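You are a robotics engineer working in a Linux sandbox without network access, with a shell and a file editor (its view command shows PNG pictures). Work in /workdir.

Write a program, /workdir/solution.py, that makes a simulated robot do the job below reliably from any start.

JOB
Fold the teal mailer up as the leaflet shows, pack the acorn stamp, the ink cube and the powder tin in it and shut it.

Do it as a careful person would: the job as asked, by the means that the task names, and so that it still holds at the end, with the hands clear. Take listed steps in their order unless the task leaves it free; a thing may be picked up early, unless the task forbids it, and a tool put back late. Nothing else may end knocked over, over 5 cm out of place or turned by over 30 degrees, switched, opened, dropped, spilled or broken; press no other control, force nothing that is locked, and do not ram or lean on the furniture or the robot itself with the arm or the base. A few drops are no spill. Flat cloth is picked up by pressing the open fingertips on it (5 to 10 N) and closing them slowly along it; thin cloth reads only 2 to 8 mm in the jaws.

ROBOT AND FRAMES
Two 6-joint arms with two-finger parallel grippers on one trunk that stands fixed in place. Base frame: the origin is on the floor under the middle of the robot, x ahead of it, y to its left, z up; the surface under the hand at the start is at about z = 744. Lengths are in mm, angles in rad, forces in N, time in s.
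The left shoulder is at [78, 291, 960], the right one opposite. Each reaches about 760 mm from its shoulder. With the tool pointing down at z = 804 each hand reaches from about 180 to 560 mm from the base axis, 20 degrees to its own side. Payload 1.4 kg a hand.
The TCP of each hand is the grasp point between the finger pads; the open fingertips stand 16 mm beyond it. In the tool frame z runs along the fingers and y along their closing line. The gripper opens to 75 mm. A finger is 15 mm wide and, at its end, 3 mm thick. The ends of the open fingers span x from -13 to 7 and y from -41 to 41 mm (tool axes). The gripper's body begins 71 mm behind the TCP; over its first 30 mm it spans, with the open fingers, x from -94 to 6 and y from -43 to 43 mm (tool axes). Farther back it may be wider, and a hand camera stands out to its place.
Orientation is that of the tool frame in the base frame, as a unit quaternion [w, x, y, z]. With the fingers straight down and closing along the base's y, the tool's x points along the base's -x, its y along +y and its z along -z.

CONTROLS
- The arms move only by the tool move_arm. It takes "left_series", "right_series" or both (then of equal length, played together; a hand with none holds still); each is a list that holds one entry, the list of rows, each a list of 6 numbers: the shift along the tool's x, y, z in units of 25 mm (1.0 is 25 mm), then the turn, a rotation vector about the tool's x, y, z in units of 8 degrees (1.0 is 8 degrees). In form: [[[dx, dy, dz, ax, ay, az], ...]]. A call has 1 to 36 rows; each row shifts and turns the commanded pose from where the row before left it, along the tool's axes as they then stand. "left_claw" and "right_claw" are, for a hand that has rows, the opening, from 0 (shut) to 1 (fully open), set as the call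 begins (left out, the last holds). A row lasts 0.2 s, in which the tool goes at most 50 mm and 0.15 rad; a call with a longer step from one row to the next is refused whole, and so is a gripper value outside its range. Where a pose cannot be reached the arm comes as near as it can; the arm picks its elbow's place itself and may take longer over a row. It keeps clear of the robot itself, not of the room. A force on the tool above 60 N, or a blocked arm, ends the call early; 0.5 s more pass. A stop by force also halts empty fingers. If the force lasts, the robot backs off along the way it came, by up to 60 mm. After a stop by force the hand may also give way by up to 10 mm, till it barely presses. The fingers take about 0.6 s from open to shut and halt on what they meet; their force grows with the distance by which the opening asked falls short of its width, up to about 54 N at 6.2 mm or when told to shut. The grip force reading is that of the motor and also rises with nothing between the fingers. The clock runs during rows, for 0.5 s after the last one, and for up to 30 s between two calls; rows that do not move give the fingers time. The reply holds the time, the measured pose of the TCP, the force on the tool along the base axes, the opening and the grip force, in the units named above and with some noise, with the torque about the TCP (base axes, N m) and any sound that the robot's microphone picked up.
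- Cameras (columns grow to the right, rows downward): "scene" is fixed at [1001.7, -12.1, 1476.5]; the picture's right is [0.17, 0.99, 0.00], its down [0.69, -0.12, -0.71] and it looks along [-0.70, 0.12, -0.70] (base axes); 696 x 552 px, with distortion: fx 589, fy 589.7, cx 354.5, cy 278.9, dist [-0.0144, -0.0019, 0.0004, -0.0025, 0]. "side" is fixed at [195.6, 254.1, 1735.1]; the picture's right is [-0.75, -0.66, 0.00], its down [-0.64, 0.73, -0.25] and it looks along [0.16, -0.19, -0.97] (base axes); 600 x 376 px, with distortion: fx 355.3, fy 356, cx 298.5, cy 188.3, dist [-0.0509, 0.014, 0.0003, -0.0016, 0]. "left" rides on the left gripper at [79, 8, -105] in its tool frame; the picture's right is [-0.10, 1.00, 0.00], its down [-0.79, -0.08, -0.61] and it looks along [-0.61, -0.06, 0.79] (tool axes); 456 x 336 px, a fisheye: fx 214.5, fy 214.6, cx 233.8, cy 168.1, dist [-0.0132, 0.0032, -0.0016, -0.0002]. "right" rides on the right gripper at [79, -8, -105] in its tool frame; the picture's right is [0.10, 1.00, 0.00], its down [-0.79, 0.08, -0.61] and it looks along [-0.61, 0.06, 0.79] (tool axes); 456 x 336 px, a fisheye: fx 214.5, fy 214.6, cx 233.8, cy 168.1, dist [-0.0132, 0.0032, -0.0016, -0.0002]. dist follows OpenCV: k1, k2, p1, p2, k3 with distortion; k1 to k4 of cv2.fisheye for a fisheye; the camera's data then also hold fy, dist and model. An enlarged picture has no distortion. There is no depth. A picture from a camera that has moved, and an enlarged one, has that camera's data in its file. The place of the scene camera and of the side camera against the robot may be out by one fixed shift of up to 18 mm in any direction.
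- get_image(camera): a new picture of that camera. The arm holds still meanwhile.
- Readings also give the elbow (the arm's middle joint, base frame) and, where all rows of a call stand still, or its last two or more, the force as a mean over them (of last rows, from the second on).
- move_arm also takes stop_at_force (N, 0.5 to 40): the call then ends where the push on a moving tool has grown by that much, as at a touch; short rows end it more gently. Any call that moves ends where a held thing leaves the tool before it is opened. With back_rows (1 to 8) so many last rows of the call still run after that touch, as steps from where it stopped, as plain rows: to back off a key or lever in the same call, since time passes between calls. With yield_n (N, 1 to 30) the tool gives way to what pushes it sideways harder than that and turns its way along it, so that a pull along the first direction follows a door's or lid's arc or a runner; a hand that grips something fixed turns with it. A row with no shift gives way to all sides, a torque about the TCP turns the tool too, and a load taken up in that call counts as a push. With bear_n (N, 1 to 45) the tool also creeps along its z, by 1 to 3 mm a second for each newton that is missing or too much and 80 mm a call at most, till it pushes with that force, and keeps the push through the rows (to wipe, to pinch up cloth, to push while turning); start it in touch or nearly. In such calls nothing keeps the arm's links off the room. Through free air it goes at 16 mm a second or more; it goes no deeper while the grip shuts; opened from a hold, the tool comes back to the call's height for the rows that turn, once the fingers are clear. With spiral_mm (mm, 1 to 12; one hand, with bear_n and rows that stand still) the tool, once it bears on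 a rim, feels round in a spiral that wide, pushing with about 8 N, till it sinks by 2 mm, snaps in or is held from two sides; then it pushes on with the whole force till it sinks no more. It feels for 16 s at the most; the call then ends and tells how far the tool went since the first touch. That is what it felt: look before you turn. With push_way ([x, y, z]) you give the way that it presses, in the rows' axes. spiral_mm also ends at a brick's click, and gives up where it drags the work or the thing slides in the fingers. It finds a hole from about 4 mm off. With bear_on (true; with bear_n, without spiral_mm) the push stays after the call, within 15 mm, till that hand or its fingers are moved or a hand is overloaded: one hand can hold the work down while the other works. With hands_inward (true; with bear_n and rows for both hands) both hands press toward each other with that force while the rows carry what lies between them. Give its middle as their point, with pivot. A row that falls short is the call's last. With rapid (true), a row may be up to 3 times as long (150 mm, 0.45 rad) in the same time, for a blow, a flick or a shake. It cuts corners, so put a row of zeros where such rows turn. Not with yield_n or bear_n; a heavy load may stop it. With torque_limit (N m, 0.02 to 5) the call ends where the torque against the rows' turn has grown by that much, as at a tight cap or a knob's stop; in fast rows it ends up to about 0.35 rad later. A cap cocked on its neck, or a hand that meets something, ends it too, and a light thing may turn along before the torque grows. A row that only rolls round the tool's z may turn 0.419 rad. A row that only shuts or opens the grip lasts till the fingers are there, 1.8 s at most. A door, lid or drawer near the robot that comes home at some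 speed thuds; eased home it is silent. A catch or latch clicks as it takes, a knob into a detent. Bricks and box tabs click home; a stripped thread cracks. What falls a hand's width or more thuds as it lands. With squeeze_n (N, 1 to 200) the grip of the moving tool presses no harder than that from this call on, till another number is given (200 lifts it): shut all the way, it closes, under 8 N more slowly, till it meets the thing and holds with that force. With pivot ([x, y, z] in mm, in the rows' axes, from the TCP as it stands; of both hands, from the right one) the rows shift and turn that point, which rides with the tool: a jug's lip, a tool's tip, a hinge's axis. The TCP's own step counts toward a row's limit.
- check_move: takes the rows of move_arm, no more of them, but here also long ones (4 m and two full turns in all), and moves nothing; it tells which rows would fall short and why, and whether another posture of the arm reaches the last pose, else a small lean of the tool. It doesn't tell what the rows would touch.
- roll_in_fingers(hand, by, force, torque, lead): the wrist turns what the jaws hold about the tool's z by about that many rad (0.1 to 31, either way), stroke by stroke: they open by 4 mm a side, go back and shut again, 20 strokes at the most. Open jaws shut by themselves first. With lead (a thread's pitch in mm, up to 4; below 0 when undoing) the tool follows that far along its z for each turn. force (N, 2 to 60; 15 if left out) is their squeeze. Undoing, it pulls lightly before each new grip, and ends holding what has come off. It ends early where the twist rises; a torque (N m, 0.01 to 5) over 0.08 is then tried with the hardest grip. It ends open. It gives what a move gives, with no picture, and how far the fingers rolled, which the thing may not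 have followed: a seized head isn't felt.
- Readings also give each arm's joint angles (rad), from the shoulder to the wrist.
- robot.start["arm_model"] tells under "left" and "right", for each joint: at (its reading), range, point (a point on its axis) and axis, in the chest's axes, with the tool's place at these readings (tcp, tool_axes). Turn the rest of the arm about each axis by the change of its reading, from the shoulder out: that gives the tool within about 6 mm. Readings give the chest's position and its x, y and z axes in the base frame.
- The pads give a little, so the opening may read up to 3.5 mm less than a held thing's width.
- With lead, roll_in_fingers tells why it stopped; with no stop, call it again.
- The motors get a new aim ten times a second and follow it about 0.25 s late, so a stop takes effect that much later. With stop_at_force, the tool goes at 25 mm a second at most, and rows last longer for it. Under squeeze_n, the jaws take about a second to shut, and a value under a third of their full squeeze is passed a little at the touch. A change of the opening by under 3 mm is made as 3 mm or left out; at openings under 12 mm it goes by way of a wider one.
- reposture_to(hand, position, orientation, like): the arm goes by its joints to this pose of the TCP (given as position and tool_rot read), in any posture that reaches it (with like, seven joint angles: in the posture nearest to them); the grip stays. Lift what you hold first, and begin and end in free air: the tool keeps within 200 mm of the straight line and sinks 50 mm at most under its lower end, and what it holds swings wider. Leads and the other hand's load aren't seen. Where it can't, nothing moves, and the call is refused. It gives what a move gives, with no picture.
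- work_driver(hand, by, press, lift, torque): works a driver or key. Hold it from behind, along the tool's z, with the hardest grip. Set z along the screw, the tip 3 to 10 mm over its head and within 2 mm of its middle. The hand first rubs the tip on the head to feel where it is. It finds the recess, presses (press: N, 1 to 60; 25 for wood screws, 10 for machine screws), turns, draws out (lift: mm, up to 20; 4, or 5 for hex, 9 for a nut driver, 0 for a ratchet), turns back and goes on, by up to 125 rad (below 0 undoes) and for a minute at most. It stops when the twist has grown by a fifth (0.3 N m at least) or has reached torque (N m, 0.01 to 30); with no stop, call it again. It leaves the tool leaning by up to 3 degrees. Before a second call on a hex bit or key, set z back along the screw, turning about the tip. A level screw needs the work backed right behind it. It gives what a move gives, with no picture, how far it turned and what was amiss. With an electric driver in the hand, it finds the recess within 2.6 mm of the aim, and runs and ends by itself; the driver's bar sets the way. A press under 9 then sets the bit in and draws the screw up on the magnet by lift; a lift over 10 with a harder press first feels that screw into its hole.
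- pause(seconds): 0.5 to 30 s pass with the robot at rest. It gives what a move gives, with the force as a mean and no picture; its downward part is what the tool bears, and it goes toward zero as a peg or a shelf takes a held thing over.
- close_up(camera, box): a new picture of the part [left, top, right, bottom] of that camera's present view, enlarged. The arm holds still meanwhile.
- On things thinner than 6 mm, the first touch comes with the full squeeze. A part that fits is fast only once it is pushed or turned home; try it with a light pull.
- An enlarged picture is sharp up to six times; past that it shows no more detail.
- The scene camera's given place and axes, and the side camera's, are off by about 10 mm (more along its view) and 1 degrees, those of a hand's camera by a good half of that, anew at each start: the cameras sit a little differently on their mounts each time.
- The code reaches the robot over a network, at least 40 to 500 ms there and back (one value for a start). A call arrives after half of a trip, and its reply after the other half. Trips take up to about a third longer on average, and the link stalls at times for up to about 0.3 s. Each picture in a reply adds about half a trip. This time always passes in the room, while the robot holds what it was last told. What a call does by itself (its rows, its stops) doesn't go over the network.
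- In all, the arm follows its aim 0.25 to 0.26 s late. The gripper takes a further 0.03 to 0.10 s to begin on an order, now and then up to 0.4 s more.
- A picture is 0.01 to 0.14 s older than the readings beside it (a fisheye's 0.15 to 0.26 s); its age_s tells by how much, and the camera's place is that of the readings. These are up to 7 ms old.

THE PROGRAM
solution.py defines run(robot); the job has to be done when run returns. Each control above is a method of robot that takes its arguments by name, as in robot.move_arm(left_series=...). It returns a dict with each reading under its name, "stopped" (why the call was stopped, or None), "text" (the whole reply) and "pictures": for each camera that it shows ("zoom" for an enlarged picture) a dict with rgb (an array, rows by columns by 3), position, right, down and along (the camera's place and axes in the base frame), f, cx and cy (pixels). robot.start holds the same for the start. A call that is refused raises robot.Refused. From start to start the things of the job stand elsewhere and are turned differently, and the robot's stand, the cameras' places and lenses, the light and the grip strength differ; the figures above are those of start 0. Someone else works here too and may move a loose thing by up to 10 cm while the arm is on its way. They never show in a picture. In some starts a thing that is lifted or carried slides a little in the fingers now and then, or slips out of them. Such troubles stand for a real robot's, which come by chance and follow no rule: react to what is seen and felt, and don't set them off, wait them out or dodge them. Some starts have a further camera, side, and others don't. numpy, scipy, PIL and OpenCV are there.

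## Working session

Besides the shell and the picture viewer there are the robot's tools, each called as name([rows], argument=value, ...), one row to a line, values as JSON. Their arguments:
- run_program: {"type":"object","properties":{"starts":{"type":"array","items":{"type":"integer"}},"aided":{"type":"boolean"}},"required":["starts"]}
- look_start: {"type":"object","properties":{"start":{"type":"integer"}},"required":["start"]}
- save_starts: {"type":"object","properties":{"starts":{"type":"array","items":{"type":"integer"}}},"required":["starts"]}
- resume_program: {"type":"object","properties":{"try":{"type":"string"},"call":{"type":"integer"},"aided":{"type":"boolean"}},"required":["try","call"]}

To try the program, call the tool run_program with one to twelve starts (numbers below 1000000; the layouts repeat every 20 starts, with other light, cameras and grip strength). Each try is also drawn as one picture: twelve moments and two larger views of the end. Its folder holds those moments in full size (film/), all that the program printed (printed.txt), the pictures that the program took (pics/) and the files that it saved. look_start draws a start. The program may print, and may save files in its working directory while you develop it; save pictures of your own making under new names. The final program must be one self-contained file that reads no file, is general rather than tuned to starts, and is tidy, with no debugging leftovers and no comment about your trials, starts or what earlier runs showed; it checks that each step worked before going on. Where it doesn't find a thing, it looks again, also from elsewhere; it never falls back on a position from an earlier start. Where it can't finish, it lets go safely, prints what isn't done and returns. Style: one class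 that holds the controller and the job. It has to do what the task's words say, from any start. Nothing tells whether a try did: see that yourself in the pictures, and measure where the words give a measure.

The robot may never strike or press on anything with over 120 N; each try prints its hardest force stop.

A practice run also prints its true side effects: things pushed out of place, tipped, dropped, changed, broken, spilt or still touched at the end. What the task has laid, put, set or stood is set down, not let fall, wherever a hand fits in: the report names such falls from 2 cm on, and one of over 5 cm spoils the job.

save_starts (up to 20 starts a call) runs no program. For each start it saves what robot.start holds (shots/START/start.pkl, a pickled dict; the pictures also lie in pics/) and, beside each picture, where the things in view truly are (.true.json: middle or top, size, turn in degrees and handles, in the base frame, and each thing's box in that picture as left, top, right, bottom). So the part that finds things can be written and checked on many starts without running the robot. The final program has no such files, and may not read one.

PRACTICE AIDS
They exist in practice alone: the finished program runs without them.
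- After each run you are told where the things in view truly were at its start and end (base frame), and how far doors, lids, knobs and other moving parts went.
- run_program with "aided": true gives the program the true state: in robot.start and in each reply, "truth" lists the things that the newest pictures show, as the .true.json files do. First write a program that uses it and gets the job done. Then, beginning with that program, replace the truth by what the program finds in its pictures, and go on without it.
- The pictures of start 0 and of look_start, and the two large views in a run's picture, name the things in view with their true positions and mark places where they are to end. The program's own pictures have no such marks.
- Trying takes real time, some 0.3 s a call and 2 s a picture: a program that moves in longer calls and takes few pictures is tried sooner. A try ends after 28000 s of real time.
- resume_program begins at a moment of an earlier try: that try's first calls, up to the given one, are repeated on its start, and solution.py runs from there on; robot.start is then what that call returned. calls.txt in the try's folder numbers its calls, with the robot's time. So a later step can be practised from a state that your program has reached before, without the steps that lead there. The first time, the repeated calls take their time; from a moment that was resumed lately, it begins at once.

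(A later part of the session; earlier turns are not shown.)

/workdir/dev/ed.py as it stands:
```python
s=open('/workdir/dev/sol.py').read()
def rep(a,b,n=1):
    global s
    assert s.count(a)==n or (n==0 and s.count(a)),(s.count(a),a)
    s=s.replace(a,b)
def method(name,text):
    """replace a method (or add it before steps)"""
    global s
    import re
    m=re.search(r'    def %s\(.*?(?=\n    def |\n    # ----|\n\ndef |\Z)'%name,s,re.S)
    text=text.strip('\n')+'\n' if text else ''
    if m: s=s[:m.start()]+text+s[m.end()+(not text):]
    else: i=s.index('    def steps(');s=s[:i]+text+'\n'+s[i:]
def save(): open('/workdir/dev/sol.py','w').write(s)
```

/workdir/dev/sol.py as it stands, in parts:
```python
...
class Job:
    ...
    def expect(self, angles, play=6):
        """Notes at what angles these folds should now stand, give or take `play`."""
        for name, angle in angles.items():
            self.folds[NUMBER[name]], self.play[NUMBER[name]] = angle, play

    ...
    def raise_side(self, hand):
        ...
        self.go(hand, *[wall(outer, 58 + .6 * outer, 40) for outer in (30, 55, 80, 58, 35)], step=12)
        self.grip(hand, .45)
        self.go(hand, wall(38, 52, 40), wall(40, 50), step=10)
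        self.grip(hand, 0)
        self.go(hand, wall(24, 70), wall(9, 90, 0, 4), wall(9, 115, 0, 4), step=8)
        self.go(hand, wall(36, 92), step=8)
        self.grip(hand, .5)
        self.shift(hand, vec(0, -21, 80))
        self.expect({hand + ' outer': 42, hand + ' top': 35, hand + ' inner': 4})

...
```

```bash
cd /workdir && sed -n 1400,1650p dev/sol.py; cat dev/exp.py
```

```text
    def lid_pinch(self, *force):
        return self.aim(self.on_lid(90, -68, 66, 0), leaning(20, 0, X), vec(*force))

    def lid_clamp(self, opening, claw=0, x=57, inward=0, force=ZERO, up=48):
        axes = facing(swung(Y, opening)[0] * cos(75) - X * sin(75), X)
        return self.aim(self.on_lid(opening, x, up, inward - 37.5 * claw), axes, force)

    def lid_corner(self, opening, lean, x=-25, push=0):
        return self.aim(self.on_lid(opening, x, 105, 0) + 31.5 * vec(0, sin(lean), -cos(lean)),
                        leaning(20, lean, -X), push * swung(Y, opening)[0] - 4 * Z)

    def raise_lid(self):
        """Hooks the lid by its left wing, brings it upright and pinches it."""
        self.inspect(RIGHT)
        self.take_wall()
        self.go(RIGHT, self.aims[RIGHT]._replace(force=-25 * Z), step=8)
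        self.inspect(LEFT)
        axes, start = leaning(20, 0, X), 180 - self.fold('back') - self.fold('lid')

        def hook(opening, x, behind=0, push=0):
            return self.aim(self.on_lid(opening, x, 90, 0) + vec(0, behind, -20), axes,
                            -push * swung(Y, opening)[1], pad(axes, -Y, .8))

        self.to(LEFT, axes, (-200, 20, 130), claw=.8)
        self.go(LEFT, hook(start, -165, 28), hook(start, -102, 28))
        self.go(LEFT, *[hook(opening, -102, 0, 2) for opening in np.linspace(start - 5, 90, 4)], step=10)
        self.go(LEFT, hook(90, -68, 0, 2), step=10)
        if not self.pinch(LEFT, self.lid_pinch(0, -2, 0)):
            raise Trouble("the lid isn't between the fingers")
        self.go(LEFT, self.lid_pinch(0, -2, -22), step=8)
        self.expect({'lid': 0})
        self.leave_wall()

    def fold_right_wing(self):
        """Sweeps the wing round and clamps it flat on the lid; that hand then holds the lid."""
        def sweep(angle, claw, ahead=8, radius=31, push=6):
            return self.lid_clamp(90, claw, 84.4 + radius * cos(angle) - ahead * sin(angle),
                                  radius * sin(angle) + ahead * cos(angle), -push * vec(sin(angle), cos(angle), 0))

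        self.go(RIGHT, sweep(0, .8, -20, 100, 0), claw=.8)
        self.look(RIGHT)
        self.go(RIGHT, sweep(0, .8, -20, 34, 0))
        for angle, claw in ((0, .8), (20, .8), (45, .8), (70, .8), (90, .8), (120, .8), (145, .6)):
            self.move({RIGHT: [sweep(angle, claw)], LEFT: [self.lid_pinch(2 * sin(angle), 3 * cos(angle) - 2.5, -22)]},
                      10, {RIGHT: claw})
        for claw in (.3, 0, 0):
            self.go(RIGHT, self.lid_clamp(90, claw, inward=30 * claw), claw=claw)
        if not 4 < self.gap(RIGHT) < 14:
            raise Trouble("the wing isn't clamped on the lid")
        self.move({RIGHT: [self.lid_clamp(90, force=vec(0, -4, -18))], LEFT: [self.lid_pinch(0, 0, 0)]}, 10)
        self.expect({'right wing': 175})
        self.grip(LEFT, .5)
        self.shift(LEFT, vec(-107, 0, 16))

    def fold_left_wing(self):
        """Pushes the wing in, and lowers the lid till the side wall keeps it there."""
        def push(opening, angle, ahead=5, radius=36):
            down, outward = swung(Y, opening)
            along, onward = -X * cos(angle) - outward * sin(angle), X * sin(angle) - outward * cos(angle)
            return self.aim(self.on_lid(opening, -84.4, 58, 0) + radius * along + ahead * onward,
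                            facing(down + X, -X), 6 * onward * (ahead > 0))

        self.go(LEFT, push(90, 0, -25, 100), claw=0)
        self.look(LEFT)
        self.go(LEFT, push(90, 0, -25))
        self.go(LEFT, *[push(90, angle) for angle in np.linspace(15, 78, 6)], step=10)
        for opening, press in ((75, 14), (62, 10), (50, 8)):
            force = -2 * swung(Y, opening)[1] - press * Z
            self.move({LEFT: [push(opening, 78)], RIGHT: [self.lid_clamp(opening, force=force)]}, 10)
        self.expect({'lid': 38, 'left wing': 85})
        self.shift(LEFT, vec(-54, 15, 15))
        self.to(LEFT, leaning(20, 0, -X), (-140, -5, 130), (-140, -5, 200))

    def bend_flap(self):
        """Bends the tuck flap down with one finger; if that slides along the flap instead, it corrects its push."""
        crease, push = self.on_lid(43, -25, 105, 0), 7

        def bend(angle, behind=3, part=1):
            axes, (back, outward) = leaning(20, np.interp(angle, [10, 95], [-17, 8]), -X), swung(Y, 43 - angle)
            force = vec(0, outward[1] * (push if outward[1] > 0 else 1.5), 6)
            return self.aim(crease - 36 * back + behind * outward, axes, -part * force, pad(axes, Y, 1))

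        self.go(RIGHT, self.lid_clamp(43, force=vec(0, -1, -8)), step=8)
        self.expect({'lid': 46})
        for _ in range(3):
            self.look(LEFT, 5)
            self.go(LEFT, bend(0, 25, 0), claw=1)
            self.go(LEFT, bend(0, 3, 0), *map(bend, (0, 10, 30, 55)), step=10)
            at_crease = self.tip(LEFT)[1] > crease[1] - 22
            if not at_crease:
                self.go(LEFT, bend(75), bend(95), step=10)
                self.expect({'tuck': 80}, 16)
                self.look(LEFT, 5)
                if self.fold('tuck') > 50 and self.load(LEFT) < 18:
                    return
            push += 4 if at_crease or self.load(LEFT) > 18 else -4
            self.shift(LEFT, vec(0, -25, 8), vec(0, -30, 75), step=15)
            self.to(LEFT, leaning(20, 0, -X), (-140, -5, 200))
            self.expect({'tuck': 10}, 15)
        raise Trouble("the tuck flap doesn't bend")

    def hand_over(self):
        """Takes the corner of lid and flap between the left hand's fingers, and undoes the clamp."""
        for claw, lean in ((.8, 15), (.7, 19)):
            self.go(LEFT, self.lid_corner(43, lean), claw=claw, step=8)
        self.move({LEFT: [self.lid_corner(48, 14)], RIGHT: [self.lid_clamp(48)]}, 8, {LEFT: .62})
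        self.grip(RIGHT, .3)
        self.go(RIGHT, self.lid_clamp(48, x=135), step=12)
        self.expect({'right wing': 104, 'lid': 44, 'tuck': 105})

    def square_wing(self):
        """Strokes the right wing's edge outward with one pad, as the clamp leaves it bent too far in."""
        def stroke(x, inward):
            over_wall = 44.5 + .5 * (inward - 57)
            return self.lid_clamp(max(over_wall, 91 - self.fold('lid')), 1, x, inward, up=77)

        self.go(RIGHT, stroke(135, 40), stroke(115, 57), claw=1)
        self.watch_corner(RIGHT)
        self.go(RIGHT, stroke(105, 57), stroke(58, 57), step=12)
        self.go(RIGHT, stroke(58, 43), step=4)
        self.go(RIGHT, stroke(76, 43), step=4)
        self.go(RIGHT, stroke(77, 56), step=4)
        self.go(RIGHT, stroke(135, 54), self.lid_clamp(65, x=195), step=20)
        self.expect({'right wing': 92})
        self.watch_corner(RIGHT)

    def tuck_in(self):
        """Backs the box with the right hand, pushes the flap under the lid, and lowers it till it is inside."""
        axes, push = leaning(-43, -20, X), 0
        self.to(RIGHT, axes, (160, 100, 90), claw=0)
        self.watch_corner(LEFT)
        self.to(RIGHT, axes, (100, 100, 50), (-25, 85, 35))
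        self.go(RIGHT, self.aim((-25, 58, 30), axes, -2 * Y), step=8)
        for opening, lean in ((46, 18), (45, 19), (43, 21), (40, 23), (34, 28), (28, 32), (23, 34)):
            self.watch_corner(LEFT)
            (origin, turn), from_hinge = self.frame(), np.linalg.norm(self.tip(LEFT)[1:] - (54, 58))
            push = np.clip(push + np.clip(.5 * (from_hinge - 84), -2, 3), 0, 9)
            x = (self.aims[LEFT].point - origin) @ turn[:, 0]
            self.go(LEFT, self.lid_corner(opening, lean, x, push), claw=.6, step=8)
            self.expect({'lid': 92 - opening, 'tuck': 110})
        self.watch_corner(LEFT)
        self.go(LEFT, self.lid_corner(23, 34, x), step=8)
        self.to(RIGHT, axes, (-25, 75, 35), (100, 85, 90), (150, 30, 115))

    def watch_corner(self, hand):
        self.play[[NUMBER['lid'], NUMBER['tuck']]] = 6, 12
        return self.look(hand, 8)

    def lower_lid(self):
        """Takes the lid over with one finger, while the other keeps the box from sliding out from under it."""
        axes = leaning(-58, 30, X)
        tip = pad(axes, -Y, 1)
        self.to(RIGHT, axes, (150, -3, 108), (80, -3, 98), tip=tip, claw=1)
        self.to(RIGHT, axes, (62, 4, 79), tip=tip, step=10)
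        self.shift(LEFT, vec(0, -5, 14), step=5, claw=.66)
        self.shift(LEFT, vec(-20, -24, 48), vec(-180, 0, 80))
        self.go(RIGHT, self.aim((62, 2, 66), axes, tip=tip), self.aim((62, 2, 64), axes, -7 * Z, tip), step=6)
        self.to(RIGHT, axes, (62, 2, 68), (80, -3, 100), (140, -5, 130), tip=tip, step=15)

    def shut_lid(self):
        """Gets wings and flap into the box, and holds the lid down till its crease has set and it is seen to stay."""
        if 25 < self.fold('lid') < 66:
            raise Trouble('the lid has sprung half open')
        if self.fold('lid') < 66:
            self.raise_lid()
            self.fold_right_wing()
            self.fold_left_wing()
            self.bend_flap()
            self.hand_over()
            self.square_wing()
            self.tuck_in()
            self.lower_lid()
        axes = leaning(-20, 8, X)
        for _ in range(3):
            self.to(RIGHT, axes, (0, -40, 110), claw=0)
            self.go(RIGHT, self.aim((0, -42, 64), axes), self.aim((0, -42, 61), axes, -15 * Z), step=6)
            self.robot.pause(seconds=25)
            self.unhold(RIGHT)
            self.expect({'left wing': 90, 'right wing': 95}, 2)
            self.expect({'lid': 75, 'tuck': 80}, 18)
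            self.inspect(RIGHT, views=((220, -20, 110), (170, 20, 130), (130, -50, 170)))
            if not 66 < self.fold('lid') < 88.5:
                break
        if self.fold('lid') < 85:
            raise Trouble("the lid doesn't stay shut")

    def let_go(self):
        """Eases the hands off whatever they touch, the harder pressing one last, and parks them."""
        for hand in sorted(HANDS, key=lambda hand: np.linalg.norm(self.aims[hand].force)):
            tcp, axes = self.pose(hand)
            self.aims[hand] = Aim(tcp + axes @ TIP, axes, TIP, ZERO)
            with suppress(Trouble):
                self.grip(hand, min(1, (self.gap(hand) + 10) / 75), step=12, squeeze_n=200)
                back = -70 * axes[:, 2] @ self.frame()[1] * (self.tip(hand)[2] < 170)
                self.shift(hand, back, back + max(0, 150 - self.tip(hand)[2] - back[2]) * Z)
            with suppress(Trouble):
                self.park(hand)

    def attempt(self, step, tries=3):
        """Takes a step; after a mishap it lets go, looks at the mailer anew and tries again."""
        for number in range(tries):
            try:
                if number and self.room is not None:
                    self.play = 15. * (self.play > 0)
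                    self.inspect(LEFT, 15)
                    self.park(LEFT)
                return step()
            except Trouble:
                self.let_go()
                if number == tries - 1:
                    raise

    def steps(self):
        yield 'find the mailer', self.find_mailer
        yield 'lay the mailer out', self.lay_out
        yield 'raise the front wall', self.raise_front
        yield 'raise the back wall', self.raise_back
        yield 'crease the front wall', self.crease_front
        for hand in (RIGHT, LEFT):
            yield f'fold the {hand} ears', partial(self.fold_ears, hand)
        yield 'square the walls', self.square_walls
        for hand in HANDS:
            yield f'raise the {hand} side', partial(self.raise_side, hand)
            yield f'crease the {hand} side', partial(self.crease_side, hand)
            yield f'roll the {hand} side', partial(self.roll_side, hand)
        yield 'find the things', self.ready_box
        for name in THINGS:
            yield f'pack the {name}', partial(self.pack, name)
        yield 'shut the lid', self.shut_lid

    def run(self):
        todo = dict(self.steps())
        try:
            for name, step in list(todo.items()):
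                self.attempt(step)
                del todo[name]
        except Trouble as trouble:
            print(f'Stopped: {trouble}. Not done: {", ".join(todo)}.')
        self.let_go()


def run(robot):
    Job(robot).run()
from hook import *
class D2(Dev):
    mid=False
    def raise_lid(s): s.mid or super().raise_lid()
    def fold_right_wing(s): s.mid or super().fold_right_wing()
    def fold_left_wing(s): s.mid or super().fold_left_wing()
    def bend_flap(s):
        if s.mid: s.mid=False;s.folds[NUMBER['lid']]=s.keep;return
        super().bend_flap();s.readings=s.robot.pause(seconds=.5);d=s.state();d.update(mid=True,keep=s.fold('lid'),folds=s.folds.copy());d['folds'][NUMBER['lid']]=0
        pickle.dump(d,open(f'ck_{s.n}_{s.readings["clock"]}.pkl','wb'));print('== hand over from call',s.n)
def run(robot): play(start(robot,D2),LAST)
LAST=None
```

```bash
cd /workdir && python - <<'E'
import sys
sys.path.insert(0,'/workdir/dev')
from ed import *
rep("self.expect({hand + ' outer': 42, hand + ' top': 35, hand + ' inner': 4})","self.expect({hand + ' outer': 34, hand + ' top': 46, hand + ' inner': 7})",1)
save()
E
dev/devmode; diff dev/sol.py dev/sol_94.py; cat dev/hook.py | head -n 120
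```

```text
1130c1130
<         self.expect({hand + ' outer': 34, hand + ' top': 46, hand + ' inner': 7})
---
>         self.expect({hand + ' outer': 42, hand + ' top': 35, hand + ' inner': 4})
"""development wrapper round sol.Job: logging, checkpoints, truth"""
import sys,os,glob,pickle,time
import sol
from sol import *
np.set_printoptions(precision=1,suppress=True,linewidth=200)
TN={'front':'front wall','back':'back wall','lid':'lid','tuck':'tuck flap'}
for h in HANDS: TN.update({h+' wing':h+' lid wing',h+' front ear':h+' front ear',h+' back ear':h+' back ear',h+' outer':h+' outer wall',h+' top':h+' wall top',h+' inner':h+' inner wall'})
short=lambda n:''.join(w[0] for w in n.split())
I=lambda v:' '.join(str(int(round(x))) for x in v)
class Proxy:
    def __init__(s,r,job): s.r=r;s.job=job;s.start=r.start;s.Refused=r.Refused
    def __getattr__(s,n):
        def f(**k):
            r=getattr(s.r,n)(**k);s.job.n+=1;s.job.note(r);return r
        return f
LOW={'move','go','to','shift','grip','sweep','hold','unhold','hold_floor','look','inspect','where','park','f','<lambda>'}
class Dev(Job):
    cheat=False;quiet=False
    def __init__(s,robot):
        s.n=0;s.truth={};s.old={};s.done=[];s.nl=0;super().__init__(robot);s.attach(robot);s.z0=s.truth['']['centre'][2] if s.truth else 0
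    def attach(s,r): s.sim=r if type(r).__name__=='Sim' else None;s.robot=Proxy(r,s);s.note(r.start)
    def state(s): return {k:v for k,v in s.__dict__.items() if k not in('robot','sim','labels','cam','debug')}
    def note(s,r):
        for t in r.get('truth') or []: s.truth[t['name'].replace('teal mailer','').strip()]=t
    def where(s):
        f=sys._getframe(1)
        while f.f_code.co_name in LOW: f=f.f_back
        return f.f_lineno
    def ang(s,full=False):
        if not s.truth: return ''
        d={short(k):round(t['now']) for k,t in s.truth.items() if 'now' in t}
        t=s.truth[''];d.update(zip(['X','Y','Z','yaw','tilt'],map(round,list(t['centre'])+[t['yaw'],t['tilt']])))
        Q=rot(np.radians(t['yaw'])*Z)
        for n in THINGS:
            if n in s.truth and np.linalg.norm(p:=np.subtract(s.truth[n]['centre'],t['centre'])@Q)<110: d.update(zip([n[0].upper()+c for c in 'xyzt'],map(round,[*p,s.truth[n].get('tilt',0)])))
        old={} if full else s.old;ch={k:v for k,v in d.items() if abs(v-old.get(k,0))>1};s.old={**old,**ch}
        return ' '.join(f'{k}={v}' for k,v in ch.items())+(' {'+s.sim.flush()+'}' if s.sim else '').replace(' {}','')
    def send(s,poses,options):
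        r=super().send(poses,options)
        if r: print('  STOP',s.n,r[:220])
        for l in s.readings['text'].split('\n'):
            if l.startswith('heard'): print('  ',l)
        return r
    def solve(s,h,aim):
        p=super().solve(h,aim);q=s.posture[h];t,R=s.corrected(h,*s.chain(h,q))
        s.give=np.maximum(s.give,[np.linalg.norm(t+R@aim.tip-aim.point),np.degrees(np.linalg.norm(rotvec(R@aim.axes.T)))]);return p
    give=np.zeros(2)
    def move(s,aims,*a,**k):
        s.give=np.zeros(2)
        try: super().move(aims,*a,**k)
        finally:
            o,Q=s.frame();an=s.ang();t=''
            for h in aims:
                e=s.tip(h)-(s.aims[h].point-o)@Q
                if an or not s.sim or abs(e).max()>5: t+=f' {h[0].upper()} {I(s.tip(h))} e {I(e)} F {I(s.readings[h+"_force"]@Q)} g{s.gap(h):.0f}'
            if s.give[0]>2 or s.give[1]>5: t+=' GIVE '+I(s.give)
            if t and not s.quiet: print(f' {s.where()}'+('' if s.sim else f'#{s.n}')+t,'|',an)
    def true_place(s):
        t=s.truth[''];a=np.radians(t['yaw']);a+=round((s.estimate[PLACE][3]-a)/np.pi)*np.pi
        return np.r_[t['centre'][:2],s.z0,a]
    def true_folds(s): return np.array([s.truth['']['tilt']*(s.fold('floor')>0)]+[s.truth.get(TN[n],{}).get('now',0)*(n!='back' or s.fold('floor')==0) for n in list(PANELS)[1:]])
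    def develop(s,c): return c and super().develop(c)
    def fit(s,*a): r=super().fit(*a);s.shares.append(r[4]);return r
    def look(s,name,*a,**k):
        if s.sim:
            if not s.fold('floor'): s.estimate[PLACE]=s.true_place()
            s.folds=s.true_folds();return True
        s.shares=[];pre=pickle.dumps(s.state());p0=s.estimate[PLACE].copy();t0=s.tip(name) if name in HANDS else ZERO
        ok=super().look(name,*a,**k);s.nl+=1
        pickle.dump((pre,s.raw,(name,None,a,k),s.truth),open(f'look{s.nl:03d}.pkl','wb'))
        cv2.imwrite(f's{s.nl:03d}_{s.where()}.png',s.overlay(s.raw,name))
        tf=s.true_folds() if s.truth else s.folds
        if not s.quiet: print(f' {s.where()} look{s.nl} {name[0].upper()}','/'.join('%.2f'%x for x in s.shares),'' if ok else 'BAD','d',I((s.estimate[PLACE]-p0)*[1,1,1,57]),'tip',I(s.tip(name)-t0) if name in HANDS else '',*[f'{short(n)}={s.fold(n):.0f}({tf[NUMBER[n]]:.0f})' for n in PANELS if abs(s.fold(n)-tf[NUMBER[n]])>(3.5 if s.play[NUMBER[n]] else 9) or not s.truth and s.play[NUMBER[n]]])
        return ok
    def picture(s,name,box=None):
        if s.sim: return
        class R:
            def get_image(_,**k): r=real.get_image(**k);s.raw=r['pictures'][name];return r
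            def close_up(_,**k): r=real.close_up(**k);s.raw=r['pictures']['zoom'];return r
        real=s.robot;s.robot=R()
        try: return super().picture(name,box)
        finally: s.robot=real
    def placed(s,raw,name):
        class R: get_image=staticmethod(lambda **k:dict(pictures={name:raw}))
        real=s.robot;s.robot=R
        try: return Job.picture(s,name)
        finally: s.robot=real
    def overlay(s,raw,name):
        c=s.placed(raw,name);_,_,P,_,outer=s.edges(c,s.folds);im=cv2.resize(raw['rgb'][...,::-1],None,fx=2,fy=2,interpolation=cv2.INTER_CUBIC)
        for p,o in zip(project(c,P),outer): cv2.circle(im,tuple(np.clip(p*2+1,-9,9999).astype(int).tolist()),1,(0,0,255) if o else (0,255,255),-1)
        return im
    def state(s): return {k:v for k,v in s.__dict__.items() if k not in('robot','sim','labels','cam','debug','raw')}
    def let_go(s):
        e=sys.exc_info()[1]
        if e: print('TROUBLE',s.n,e);s.troubles=getattr(s,'troubles',[])+[f'{len(s.done)}:{str(e)[:30]}'];s.shot([(-60,25),(-150,25)],260)
        super().let_go()
    def calibrate(s,h):
        if not s.sim: super().calibrate(h)
    def find_mailer(s):
        if s.sim: s.park(*HANDS);s.look(LEFT)
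        else: super().find_mailer()
    def survey(s):
        if not s.sim: return super().survey()
        s.room=np.full([len(c) for c in CHART],99.)
    def lay_out(s):
        if s.sim and os.environ.get('STAY'): return s.survey()
        super().lay_out()
    def best_place(s,*a):
        r=super().best_place(*a)
        if s.sim and os.environ.get('STAY')=='2': r=s.place()
        print('   place',I(s.place()),'->',I(r),'room',s.clearance(r[None],a[0]));return r
    def find_thing(s,c,n,*a):
        t=s.truth.get(n)
        if s.sim: return Thing(1,vec(*t['centre'][:2],s.z0+5),None if n==TIN else t['yaw'],t['size'][:2])
        r=super().find_thing(c,n,*a);s.nl+=1;pickle.dump((pickle.dumps(s.state()),s.raw,(n,a),s.truth),open(f'find{s.nl:03d}.pkl','wb'))
        print('   find',s.nl,n,r and f'{r.match:.2f} {I(r.foot[:2])} {I(r.sides)} a{r.angle and round(r.angle)}',t and I(t['centre'][:2]));return r
    def shot(s,views=((-60,25),),r=200,cam=None):
        if s.sim: return s.sim.shot('',views)
        cam=cam or ('side' if 'side' in s.cams else 'scene');c=s.cams[cam];P=s.frame()[0]+40*Z;u,v=project(c,P);r=r*c['f']/np.linalg.norm(P-c['position']);H,W=c['shape'];a=r*W/H
        s.nl+=1;cv2.imwrite(f'c{s.nl:03d}.png',s.robot.close_up(camera=cam,box=[int(max(0,u-a)),int(max(0,v-r)),int(min(W,u+a)),int(min(H,v+r))])['pictures']['zoom']['rgb'][...,::-1])
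```

run_program(starts=[176,177,178,180,181,190], aided=true)

```text
start 176: the program ran to its end; ended at 964 s after 521 calls; force stops 0; side effects: none; picture: runs/094_start176/film.png
truly, at the start (base frame, mm): teal mailer middle [453.0, 179.0, 746.0], turned -71.0 degrees; acorn stamp middle [617.0, -72.0, 763.0], turned -27.0 degrees; teal mailer inside top [457.0, 181.0, 748.0], turned -71.0 degrees; ink cube middle [578.0, -140.0, 762.0], turned -41.0 degrees; powder tin middle [529.0, -201.0, 763.0], turned -23.0 degrees; teal mailer front wall middle [375.0, 153.0, 746.0], turned to 0.0 degrees (shut 90.0, open 0.0); teal mailer left front ear middle [339.0, 263.0, 746.0], turned to -0.0 degrees (shut 90.0, open 0.0); teal mailer left outer wall middle [414.0, 298.0, 746.0], turned to -0.0 degrees (shut 90.0, open 0.0); teal mailer left wall top middle [403.0, 328.0, 746.0], turned to 0.0 degrees (shut 90.0, open 0.0); teal mailer left inner wall middle [393.0, 359.0, 746.0], turned to 0.0 degrees (shut 90.0, open 0.0); teal mailer right front ear middle [413.0, 43.0, 746.0], turned to -0.0 degrees (shut 90.0, open 0.0); teal mailer back wall middle [532.0, 206.0, 746.0], turned to -0.0 degrees (shut 90.0, open 0.0); teal mailer left back ear middle [494.0, 315.0, 746.0], turned to 0.0 degrees (shut 90.0, open 0.0); teal mailer right outer wall middle [493.0, 61.0, 746.0], turned to -0.0 degrees (shut 90.0, open 0.0); teal mailer right wall top middle [504.0, 30.0, 746.0], turned to 0.0 degrees (shut 90.0, open 0.0); teal mailer right back ear middle [568.0, 95.0, 746.0], turned to 0.0 degrees (shut 90.0, open 0.0)
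truly, at the end (base frame, mm): teal mailer middle [373.0, 136.0, 746.0], turned -86.0 degrees; acorn stamp middle [368.0, 190.0, 758.0], turned 4.0 degrees; ink cube middle [372.0, 140.0, 757.0], turned 5.0 degrees; powder tin middle [375.0, 89.0, 757.0], turned 57.0 degrees; teal mailer left wall top middle [366.0, 228.0, 805.0], turned to 82.1 degrees (shut 90.0, open 0.0); teal mailer left front ear middle [335.0, 226.0, 774.0], turned to 89.5 degrees (shut 90.0, open 0.0); teal mailer left outer wall middle [366.0, 232.0, 775.0], turned to 89.6 degrees (shut 90.0, open 0.0); teal mailer left inner wall middle [366.0, 224.0, 777.0], turned to 97.1 degrees (shut 90.0, open 0.0); teal mailer left lid wing middle [367.0, 221.0, 781.0], turned to 88.9 degrees (shut 90.0, open 0.0); teal mailer left back ear middle [396.0, 230.0, 773.0], turned to 89.5 degrees (shut 90.0, open 0.0); teal mailer lid middle [373.0, 136.0, 802.0], turned to 91.3 degrees (shut 90.0, open 0.0); teal mailer front wall middle [318.0, 132.0, 775.0], turned to 89.1 degrees (shut 90.0, open 0.0); teal mailer tuck flap middle [321.0, 132.0, 774.0], turned to 88.3 degrees (shut 90.0, open 0.0); teal mailer back wall middle [426.0, 140.0, 775.0], turned to 91.3 degrees (shut 90.0, open 0.0); teal mailer right wall top middle [379.0, 43.0, 804.0], turned to 91.0 degrees (shut 90.0, open 0.0); stamp set parts board middle [582.0, -135.0, 749.0], turned -36.0 degrees
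truly, parts that move: teal mailer front wall turns from 90 (shut) to 0 (open) degrees: 0 at the start, 0 to 160.7 on the way, 89.1 at the end; teal mailer left front ear turns from 90 (shut) to 0 (open) degrees: -0 at the start, -76.3 to 170.6 on the way, 89.5 at the end; teal mailer left outer wall turns from 90 (shut) to 0 (open) degrees: -0 at the start, -0 to 90.4 on the way, 89.6 at the end; teal mailer left wall top turns from 90 (shut) to 0 (open) degrees: 0 at the start, 0 to 136.2 on the way, 82.1 at the end; teal mailer left inner wall turns from 90 (shut) to 0 (open) degrees: 0 at the start, 0 to 110.3 on the way, 97.1 at the end; teal mailer right front ear turns from 90 (shut) to 0 (open) degrees: -0 at the start, -76.3 to 169.9 on the way, 89.5 at the end; teal mailer back wall turns from 90 (shut) to 0 (open) degrees: -0 at the start, -0 to 160.9 on the way, 91.3 at the end; teal mailer left back ear turns from 90 (shut) to 0 (open) degrees: 0 at the start, -77.8 to 169.4 on the way, 89.5 at the end
 1597#521 R 436 -107 190 e 0 1 1 F 1 2 0 g10 | 
OK to 18 call 521 clock 964.2

start 177: the program ran to its end; ended at 918 s after 511 calls; force stops 0; side effects: none; picture: runs/094_start177/film.png
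truly, at the start (base frame, mm): teal mailer middle [403.0, 112.0, 742.0], turned -121.0 degrees; acorn stamp middle [462.0, -336.0, 759.0], turned -129.0 degrees; teal mailer inside top [407.0, 110.0, 743.0], turned -121.0 degrees; ink cube middle [406.0, -287.0, 757.0], turned -143.0 degrees; powder tin middle [359.0, -230.0, 757.0], turned -125.0 degrees; stamp set parts board middle [409.0, -284.0, 744.0], turned -135.0 degrees; teal mailer right front ear middle [273.0, 55.0, 742.0], turned to -0.0 degrees (shut 90.0, open 0.0); teal mailer right wall top middle [322.0, -22.0, 742.0], turned to 0.0 degrees (shut 90.0, open 0.0); teal mailer right outer wall middle [339.0, 5.0, 742.0], turned to -0.0 degrees (shut 90.0, open 0.0); teal mailer right inner wall middle [305.0, -49.0, 742.0], turned to 0.0 degrees (shut 90.0, open 0.0); teal mailer front wall middle [333.0, 155.0, 742.0], turned to 0.0 degrees (shut 90.0, open 0.0); teal mailer right back ear middle [413.0, -29.0, 742.0], turned to 0.0 degrees (shut 90.0, open 0.0); teal mailer right lid wing middle [490.0, -64.0, 742.0], turned to 0.0 degrees (shut 90.0, open 0.0); teal mailer back wall middle [475.0, 69.0, 742.0], turned to -0.0 degrees (shut 90.0, open 0.0); teal mailer left front ear middle [394.0, 254.0, 742.0], turned to -0.0 degrees (shut 90.0, open 0.0); teal mailer left outer wall middle [468.0, 219.0, 742.0], turned to -0.0 degrees (shut 90.0, open 0.0)
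truly, at the end (base frame, mm): teal mailer middle [362.0, 125.0, 742.0], turned -88.0 degrees; acorn stamp middle [362.0, 176.0, 753.0], turned 2.0 degrees; teal mailer inside top [366.0, 125.0, 743.0], turned -88.0 degrees; ink cube middle [363.0, 132.0, 752.0], turned -88.0 degrees; powder tin middle [365.0, 80.0, 752.0], turned -45.0 degrees; stamp set parts board middle [410.0, -280.0, 744.0], turned -135.0 degrees; teal mailer left wall top middle [358.0, 217.0, 800.0], turned to 84.0 degrees (shut 90.0, open 0.0); teal mailer left front ear middle [327.0, 216.0, 770.0], turned to 89.5 degrees (shut 90.0, open 0.0); teal mailer left outer wall middle [358.0, 221.0, 771.0], turned to 89.5 degrees (shut 90.0, open 0.0); teal mailer left inner wall middle [358.0, 213.0, 772.0], turned to 95.3 degrees (shut 90.0, open 0.0); teal mailer left lid wing middle [359.0, 209.0, 776.0], turned to 88.9 degrees (shut 90.0, open 0.0); teal mailer left back ear middle [388.0, 218.0, 769.0], turned to 89.5 degrees (shut 90.0, open 0.0); teal mailer lid middle [362.0, 125.0, 797.0], turned to 91.4 degrees (shut 90.0, open 0.0); teal mailer front wall middle [307.0, 122.0, 770.0], turned to 89.3 degrees (shut 90.0, open 0.0); teal mailer tuck flap middle [310.0, 123.0, 769.0], turned to 88.1 degrees (shut 90.0, open 0.0); teal mailer back wall middle [415.0, 127.0, 771.0], turned to 91.1 degrees (shut 90.0, open 0.0)
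truly, parts that move: teal mailer right front ear turns from 90 (shut) to 0 (open) degrees: -0 at the start, -73.3 to 167 on the way, 89.5 at the end; teal mailer right wall top turns from 90 (shut) to 0 (open) degrees: 0 at the start, 0 to 150.6 on the way, 84.9 at the end; teal mailer right outer wall turns from 90 (shut) to 0 (open) degrees: -0 at the start, -0 to 90.4 on the way, 89.5 at the end; teal mailer right inner wall turns from 90 (shut) to 0 (open) degrees: 0 at the start, -0.5 to 109.4 on the way, 94.3 at the end; teal mailer front wall turns from 90 (shut) to 0 (open) degrees: 0 at the start, 0 to 159.8 on the way, 89.3 at the end; teal mailer right back ear turns from 90 (shut) to 0 (open) degrees: 0 at the start, -76.5 to 169.6 on the way, 89.5 at the end; teal mailer right lid wing turns from 90 (shut) to 0 (open) degrees: 0 at the start, -1.5 to 172 on the way, 89 at the end; teal mailer back wall turns from 90 (shut) to 0 (open) degrees: -0 at the start, -0 to 160.5 on the way, 91.1 at the end
 1597#511 R 423 -88 191 e 0 1 0 F 0 3 2 g10 | 
OK to 18 call 511 clock 917.7

start 178: the program ran to its end; ended at 1159 s after 548 calls; force stops 0; side effects: none; picture: runs/094_start178/film.png
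truly, at the start (base frame, mm): teal mailer middle [450.0, 267.0, 746.0], turned -72.0 degrees; acorn stamp middle [538.0, -120.0, 762.0], turned 73.0 degrees; teal mailer inside top [453.0, 268.0, 747.0], turned -72.0 degrees; ink cube middle [611.0, -146.0, 762.0], turned 59.0 degrees; powder tin middle [679.0, -182.0, 761.0], turned 77.0 degrees; teal mailer front wall middle [371.0, 241.0, 746.0], turned to 0.0 degrees (shut 90.0, open 0.0); teal mailer right front ear middle [408.0, 131.0, 746.0], turned to -0.0 degrees (shut 90.0, open 0.0); teal mailer left front ear middle [336.0, 352.0, 746.0], turned to -0.0 degrees (shut 90.0, open 0.0); teal mailer right outer wall middle [488.0, 148.0, 746.0], turned to -0.0 degrees (shut 90.0, open 0.0); teal mailer right wall top middle [498.0, 117.0, 746.0], turned to 0.0 degrees (shut 90.0, open 0.0); teal mailer left outer wall middle [411.0, 386.0, 746.0], turned to -0.0 degrees (shut 90.0, open 0.0); teal mailer right inner wall middle [508.0, 87.0, 746.0], turned to 0.0 degrees (shut 90.0, open 0.0); teal mailer left wall top middle [401.0, 416.0, 746.0], turned to 0.0 degrees (shut 90.0, open 0.0); teal mailer back wall middle [529.0, 293.0, 746.0], turned to -0.0 degrees (shut 90.0, open 0.0); teal mailer right back ear middle [563.0, 182.0, 746.0], turned to 0.0 degrees (shut 90.0, open 0.0); teal mailer left inner wall middle [391.0, 447.0, 746.0], turned to 0.0 degrees (shut 90.0, open 0.0)
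truly, at the end (base frame, mm): teal mailer middle [380.0, 128.0, 746.0], turned -88.0 degrees; acorn stamp middle [383.0, 80.0, 757.0], turned -177.0 degrees; ink cube middle [381.0, 129.0, 757.0], turned 92.0 degrees; powder tin middle [381.0, 183.0, 756.0], turned 156.0 degrees; teal mailer left wall top middle [376.0, 221.0, 804.0], turned to 85.2 degrees (shut 90.0, open 0.0); teal mailer left front ear middle [346.0, 220.0, 774.0], turned to 89.5 degrees (shut 90.0, open 0.0); teal mailer left outer wall middle [376.0, 224.0, 775.0], turned to 89.5 degrees (shut 90.0, open 0.0); teal mailer left inner wall middle [377.0, 217.0, 776.0], turned to 94.1 degrees (shut 90.0, open 0.0); teal mailer left lid wing middle [378.0, 213.0, 780.0], turned to 88.9 degrees (shut 90.0, open 0.0); teal mailer left back ear middle [406.0, 222.0, 773.0], turned to 89.5 degrees (shut 90.0, open 0.0); teal mailer lid middle [381.0, 128.0, 802.0], turned to 91.5 degrees (shut 90.0, open 0.0); teal mailer front wall middle [326.0, 126.0, 775.0], turned to 89.3 degrees (shut 90.0, open 0.0); teal mailer tuck flap middle [329.0, 126.0, 774.0], turned to 88.0 degrees (shut 90.0, open 0.0); teal mailer back wall middle [434.0, 131.0, 775.0], turned to 91.0 degrees (shut 90.0, open 0.0); teal mailer right wall top middle [384.0, 36.0, 804.0], turned to 94.7 degrees (shut 90.0, open 0.0); teal mailer right front ear middle [354.0, 35.0, 774.0], turned to 89.5 degrees (shut 90.0, open 0.0)
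truly, parts that move: teal mailer front wall turns from 90 (shut) to 0 (open) degrees: 0 at the start, -0.1 to 160.5 on the way, 89.3 at the end; teal mailer right front ear turns from 90 (shut) to 0 (open) degrees: -0 at the start, -75.7 to 170.8 on the way, 89.5 at the end; teal mailer left front ear turns from 90 (shut) to 0 (open) degrees: -0 at the start, -75.7 to 168.3 on the way, 89.5 at the end; teal mailer right outer wall turns from 90 (shut) to 0 (open) degrees: -0 at the start, -0 to 90.4 on the way, 89.6 at the end; teal mailer right wall top turns from 90 (shut) to 0 (open) degrees: 0 at the start, 0 to 147.6 on the way, 94.7 at the end; teal mailer left outer wall turns from 90 (shut) to 0 (open) degrees: -0 at the start, -0 to 90.4 on the way, 89.5 at the end; teal mailer right inner wall turns from 90 (shut) to 0 (open) degrees: 0 at the start, 0 to 109.8 on the way, 85.4 at the end; teal mailer left wall top turns from 90 (shut) to 0 (open) degrees: 0 at the start, -0.4 to 129.6 on the way, 85.2 at the end
 1597#548 R 427 -97 190 e -1 -1 0 F 0 2 0 g10 | 
OK to 18 call 548 clock 1158.8

start 180: the program ran to its end; ended at 870 s after 500 calls; force stops 1, the hardest at 60 N; side effects: none; picture: runs/094_start180/film.png
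truly, at the start (base frame, mm): teal mailer middle [340.0, 232.0, 746.0], turned -64.0 degrees; acorn stamp middle [431.0, -208.0, 763.0], turned -124.0 degrees; teal mailer inside top [343.0, 234.0, 747.0], turned -64.0 degrees; ink cube middle [370.0, -162.0, 761.0], turned -138.0 degrees; powder tin middle [315.0, -108.0, 761.0], turned -120.0 degrees; stamp set parts board middle [372.0, -159.0, 748.0], turned -130.0 degrees; teal mailer right front ear middle [317.0, 92.0, 746.0], turned to -0.0 degrees (shut 90.0, open 0.0); teal mailer front wall middle [265.0, 196.0, 746.0], turned to 0.0 degrees (shut 90.0, open 0.0); teal mailer right outer wall middle [395.0, 120.0, 746.0], turned to -0.0 degrees (shut 90.0, open 0.0); teal mailer right inner wall middle [423.0, 63.0, 746.0], turned to 0.0 degrees (shut 90.0, open 0.0); teal mailer right wall top middle [409.0, 91.0, 746.0], turned to 0.0 degrees (shut 90.0, open 0.0); teal mailer right back ear middle [464.0, 164.0, 746.0], turned to 0.0 degrees (shut 90.0, open 0.0); teal mailer back wall middle [414.0, 269.0, 746.0], turned to -0.0 degrees (shut 90.0, open 0.0); teal mailer left front ear middle [215.0, 301.0, 746.0], turned to -0.0 degrees (shut 90.0, open 0.0); teal mailer left outer wall middle [285.0, 345.0, 746.0], turned to -0.0 degrees (shut 90.0, open 0.0); teal mailer left wall top middle [270.0, 374.0, 746.0], turned to 0.0 degrees (shut 90.0, open 0.0)
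truly, at the end (base frame, mm): teal mailer middle [384.0, 134.0, 746.0], turned -87.0 degrees; acorn stamp middle [380.0, 186.0, 757.0], turned -86.0 degrees; teal mailer inside top [388.0, 134.0, 747.0], turned -87.0 degrees; ink cube middle [383.0, 134.0, 756.0], turned -87.0 degrees; teal mailer left wall top middle [379.0, 227.0, 804.0], turned to 82.1 degrees (shut 90.0, open 0.0); teal mailer left front ear middle [348.0, 225.0, 774.0], turned to 89.5 degrees (shut 90.0, open 0.0); teal mailer left outer wall middle [379.0, 230.0, 775.0], turned to 89.6 degrees (shut 90.0, open 0.0); stamp set parts board middle [375.0, -160.0, 748.0], turned -130.0 degrees; teal mailer left inner wall middle [379.0, 223.0, 776.0], turned to 97.1 degrees (shut 90.0, open 0.0); teal mailer left lid wing middle [380.0, 219.0, 780.0], turned to 88.9 degrees (shut 90.0, open 0.0); teal mailer left back ear middle [409.0, 228.0, 773.0], turned to 89.5 degrees (shut 90.0, open 0.0); teal mailer lid middle [385.0, 134.0, 801.0], turned to 91.5 degrees (shut 90.0, open 0.0); teal mailer front wall middle [330.0, 131.0, 775.0], turned to 89.3 degrees (shut 90.0, open 0.0); teal mailer tuck flap middle [333.0, 131.0, 774.0], turned to 88.0 degrees (shut 90.0, open 0.0); teal mailer back wall middle [438.0, 137.0, 775.0], turned to 91.0 degrees (shut 90.0, open 0.0); teal mailer right wall top middle [390.0, 42.0, 804.0], turned to 94.5 degrees (shut 90.0, open 0.0)
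truly, parts that move: teal mailer right front ear turns from 90 (shut) to 0 (open) degrees: -0 at the start, -72.1 to 171.1 on the way, 89.5 at the end; teal mailer front wall turns from 90 (shut) to 0 (open) degrees: 0 at the start, 0 to 159.4 on the way, 89.3 at the end; teal mailer right outer wall turns from 90 (shut) to 0 (open) degrees: -0 at the start, -0 to 90.4 on the way, 89.6 at the end; teal mailer right inner wall turns from 90 (shut) to 0 (open) degrees: 0 at the start, -0.5 to 110.3 on the way, 85.7 at the end; teal mailer right wall top turns from 90 (shut) to 0 (open) degrees: 0 at the start, 0 to 149.5 on the way, 94.5 at the end; teal mailer right back ear turns from 90 (shut) to 0 (open) degrees: 0 at the start, -77.6 to 166.2 on the way, 89.5 at the end; teal mailer back wall turns from 90 (shut) to 0 (open) degrees: -0 at the start, -0 to 160.9 on the way, 91 at the end; teal mailer left front ear turns from 90 (shut) to 0 (open) degrees: -0 at the start, -72.1 to 168 on the way, 89.5 at the end
 1597#500 R 436 -123 194 e 0 0 0 F -1 2 0 g10 | 
OK to 18 call 500 clock 870.1

start 181: the program ran to its end; ended at 802 s after 483 calls; force stops 0; side effects: none; picture: runs/094_start181/film.png
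truly, at the start (base frame, mm): teal mailer middle [273.0, 65.0, 748.0], turned -84.0 degrees; acorn stamp middle [418.0, -196.0, 765.0], turned 77.0 degrees; teal mailer inside top [277.0, 65.0, 750.0], turned -84.0 degrees; ink cube middle [488.0, -216.0, 764.0], turned 63.0 degrees; powder tin middle [555.0, -246.0, 763.0], turned 81.0 degrees; teal mailer front wall middle [191.0, 57.0, 748.0], turned to 0.0 degrees (shut 90.0, open 0.0); teal mailer back wall middle [356.0, 73.0, 748.0], turned to -0.0 degrees (shut 90.0, open 0.0); teal mailer left outer wall middle [261.0, 189.0, 748.0], turned to -0.0 degrees (shut 90.0, open 0.0); teal mailer left front ear middle [181.0, 172.0, 748.0], turned to -0.0 degrees (shut 90.0, open 0.0); teal mailer right outer wall middle [285.0, -60.0, 748.0], turned to -0.0 degrees (shut 90.0, open 0.0); teal mailer left back ear middle [343.0, 188.0, 748.0], turned to 0.0 degrees (shut 90.0, open 0.0); teal mailer right front ear middle [203.0, -59.0, 748.0], turned to -0.0 degrees (shut 90.0, open 0.0); teal mailer left wall top middle [258.0, 221.0, 748.0], turned to 0.0 degrees (shut 90.0, open 0.0); teal mailer right back ear middle [366.0, -43.0, 748.0], turned to 0.0 degrees (shut 90.0, open 0.0); teal mailer right wall top middle [288.0, -92.0, 748.0], turned to 0.0 degrees (shut 90.0, open 0.0); teal mailer lid middle [437.0, 81.0, 748.0], turned to -0.0 degrees (shut 90.0, open 0.0)
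truly, at the end (base frame, mm): teal mailer middle [370.0, 119.0, 748.0], turned -91.0 degrees; acorn stamp middle [367.0, 74.0, 760.0], turned 179.0 degrees; teal mailer inside top [374.0, 119.0, 750.0], turned -91.0 degrees; ink cube middle [368.0, 116.0, 759.0], turned 179.0 degrees; powder tin middle [367.0, 171.0, 758.0], turned 164.0 degrees; teal mailer left wall top middle [371.0, 212.0, 807.0], turned to 83.9 degrees (shut 90.0, open 0.0); teal mailer left front ear middle [341.0, 212.0, 776.0], turned to 89.5 degrees (shut 90.0, open 0.0); teal mailer left outer wall middle [372.0, 215.0, 778.0], turned to 89.5 degrees (shut 90.0, open 0.0); teal mailer left inner wall middle [371.0, 208.0, 779.0], turned to 95.4 degrees (shut 90.0, open 0.0); teal mailer left lid wing middle [372.0, 204.0, 783.0], turned to 88.9 degrees (shut 90.0, open 0.0); teal mailer left back ear middle [401.0, 211.0, 776.0], turned to 89.5 degrees (shut 90.0, open 0.0); stamp set parts board middle [492.0, -217.0, 751.0], turned 71.0 degrees; teal mailer lid middle [370.0, 119.0, 804.0], turned to 91.3 degrees (shut 90.0, open 0.0); teal mailer front wall middle [316.0, 120.0, 777.0], turned to 89.2 degrees (shut 90.0, open 0.0); teal mailer tuck flap middle [319.0, 120.0, 776.0], turned to 88.2 degrees (shut 90.0, open 0.0); teal mailer back wall middle [423.0, 118.0, 778.0], turned to 91.2 degrees (shut 90.0, open 0.0)
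truly, parts that move: teal mailer front wall turns from 90 (shut) to 0 (open) degrees: 0 at the start, 0 to 161.5 on the way, 89.2 at the end; teal mailer back wall turns from 90 (shut) to 0 (open) degrees: -0 at the start, -0.1 to 160.8 on the way, 91.2 at the end; teal mailer left outer wall turns from 90 (shut) to 0 (open) degrees: -0 at the start, -0 to 90.4 on the way, 89.5 at the end; teal mailer left front ear turns from 90 (shut) to 0 (open) degrees: -0 at the start, -78.9 to 169.3 on the way, 89.5 at the end; teal mailer right outer wall turns from 90 (shut) to 0 (open) degrees: -0 at the start, -0 to 90.4 on the way, 89.6 at the end; teal mailer left back ear turns from 90 (shut) to 0 (open) degrees: 0 at the start, -77.4 to 162.8 on the way, 89.5 at the end; teal mailer right front ear turns from 90 (shut) to 0 (open) degrees: -0 at the start, -78.9 to 171 on the way, 89.5 at the end; teal mailer left wall top turns from 90 (shut) to 0 (open) degrees: 0 at the start, 0 to 141.3 on the way, 83.9 at the end
 1597#483 R 428 -92 190 e 0 1 0 F 0 0 -1 g10 | 
OK to 18 call 483 clock 801.5

start 190: the program ran to its end; ended at 885 s after 486 calls; force stops 0; side effects: none; picture: runs/094_start190/film.png
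truly, at the start (base frame, mm): teal mailer middle [282.0, 106.0, 736.0], turned -75.0 degrees; acorn stamp middle [470.0, -327.0, 752.0], turned -150.0 degrees; teal mailer inside top [286.0, 107.0, 737.0], turned -75.0 degrees; ink cube middle [437.0, -263.0, 751.0], turned -164.0 degrees; powder tin middle [414.0, -194.0, 750.0], turned -146.0 degrees; teal mailer back wall middle [363.0, 128.0, 736.0], turned to -0.0 degrees (shut 90.0, open 0.0); teal mailer right back ear middle [391.0, 15.0, 736.0], turned to 0.0 degrees (shut 90.0, open 0.0); teal mailer right outer wall middle [314.0, -14.0, 736.0], turned to -0.0 degrees (shut 90.0, open 0.0); teal mailer front wall middle [202.0, 85.0, 736.0], turned to 0.0 degrees (shut 90.0, open 0.0); teal mailer right wall top middle [322.0, -46.0, 736.0], turned to 0.0 degrees (shut 90.0, open 0.0); teal mailer lid middle [441.0, 148.0, 736.0], turned to -0.0 degrees (shut 90.0, open 0.0); teal mailer right front ear middle [233.0, -27.0, 736.0], turned to -0.0 degrees (shut 90.0, open 0.0); teal mailer right lid wing middle [469.0, 46.0, 736.0], turned to 0.0 degrees (shut 90.0, open 0.0); teal mailer right inner wall middle [330.0, -76.0, 736.0], turned to 0.0 degrees (shut 90.0, open 0.0); teal mailer left back ear middle [331.0, 239.0, 736.0], turned to 0.0 degrees (shut 90.0, open 0.0); teal mailer left outer wall middle [250.0, 227.0, 736.0], turned to -0.0 degrees (shut 90.0, open 0.0)
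truly, at the end (base frame, mm): teal mailer middle [347.0, 89.0, 736.0], turned -82.0 degrees; acorn stamp middle [338.0, 140.0, 747.0], turned -82.0 degrees; teal mailer inside top [351.0, 89.0, 737.0], turned -82.0 degrees; ink cube middle [347.0, 94.0, 747.0], turned -83.0 degrees; stamp set parts board middle [438.0, -246.0, 738.0], turned -156.0 degrees; teal mailer left wall top middle [334.0, 181.0, 794.0], turned to 86.6 degrees (shut 90.0, open 0.0); teal mailer left outer wall middle [334.0, 184.0, 765.0], turned to 89.5 degrees (shut 90.0, open 0.0); teal mailer left front ear middle [304.0, 176.0, 764.0], turned to 89.5 degrees (shut 90.0, open 0.0); teal mailer left inner wall middle [335.0, 177.0, 766.0], turned to 92.6 degrees (shut 90.0, open 0.0); teal mailer left lid wing middle [336.0, 173.0, 770.0], turned to 88.9 degrees (shut 90.0, open 0.0); teal mailer left back ear middle [364.0, 185.0, 763.0], turned to 89.5 degrees (shut 90.0, open 0.0); teal mailer right wall top middle [361.0, -3.0, 794.0], turned to 88.6 degrees (shut 90.0, open 0.0); teal mailer right front ear middle [330.0, -7.0, 764.0], turned to 89.5 degrees (shut 90.0, open 0.0); teal mailer lid middle [348.0, 89.0, 791.0], turned to 91.5 degrees (shut 90.0, open 0.0); teal mailer right outer wall middle [361.0, -6.0, 765.0], turned to 89.5 degrees (shut 90.0, open 0.0); teal mailer right inner wall middle [360.0, 1.0, 765.0], turned to 91.3 degrees (shut 90.0, open 0.0)
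truly, parts that move: teal mailer back wall turns from 90 (shut) to 0 (open) degrees: -0 at the start, -0.1 to 158.5 on the way, 91.1 at the end; teal mailer right back ear turns from 90 (shut) to 0 (open) degrees: 0 at the start, -69.9 to 164.3 on the way, 89.5 at the end; teal mailer right outer wall turns from 90 (shut) to 0 (open) degrees: -0 at the start, -0 to 90.4 on the way, 89.5 at the end; teal mailer front wall turns from 90 (shut) to 0 (open) degrees: 0 at the start, 0 to 160.7 on the way, 89.3 at the end; teal mailer right wall top turns from 90 (shut) to 0 (open) degrees: 0 at the start, 0 to 151.1 on the way, 88.6 at the end; teal mailer lid turns from 90 (shut) to 0 (open) degrees: -0 at the start, -59.1 to 91.5 on the way, 91.5 at the end; teal mailer right front ear turns from 90 (shut) to 0 (open) degrees: -0 at the start, -76.6 to 170.8 on the way, 89.5 at the end; teal mailer right lid wing turns from 90 (shut) to 0 (open) degrees: 0 at the start, -0.4 to 172 on the way, 88.3 at the end
 1597#486 R 377 -119 195 e 2 0 0 F 1 4 0 g10 | 
OK to 18 call 486 clock 885.0
```

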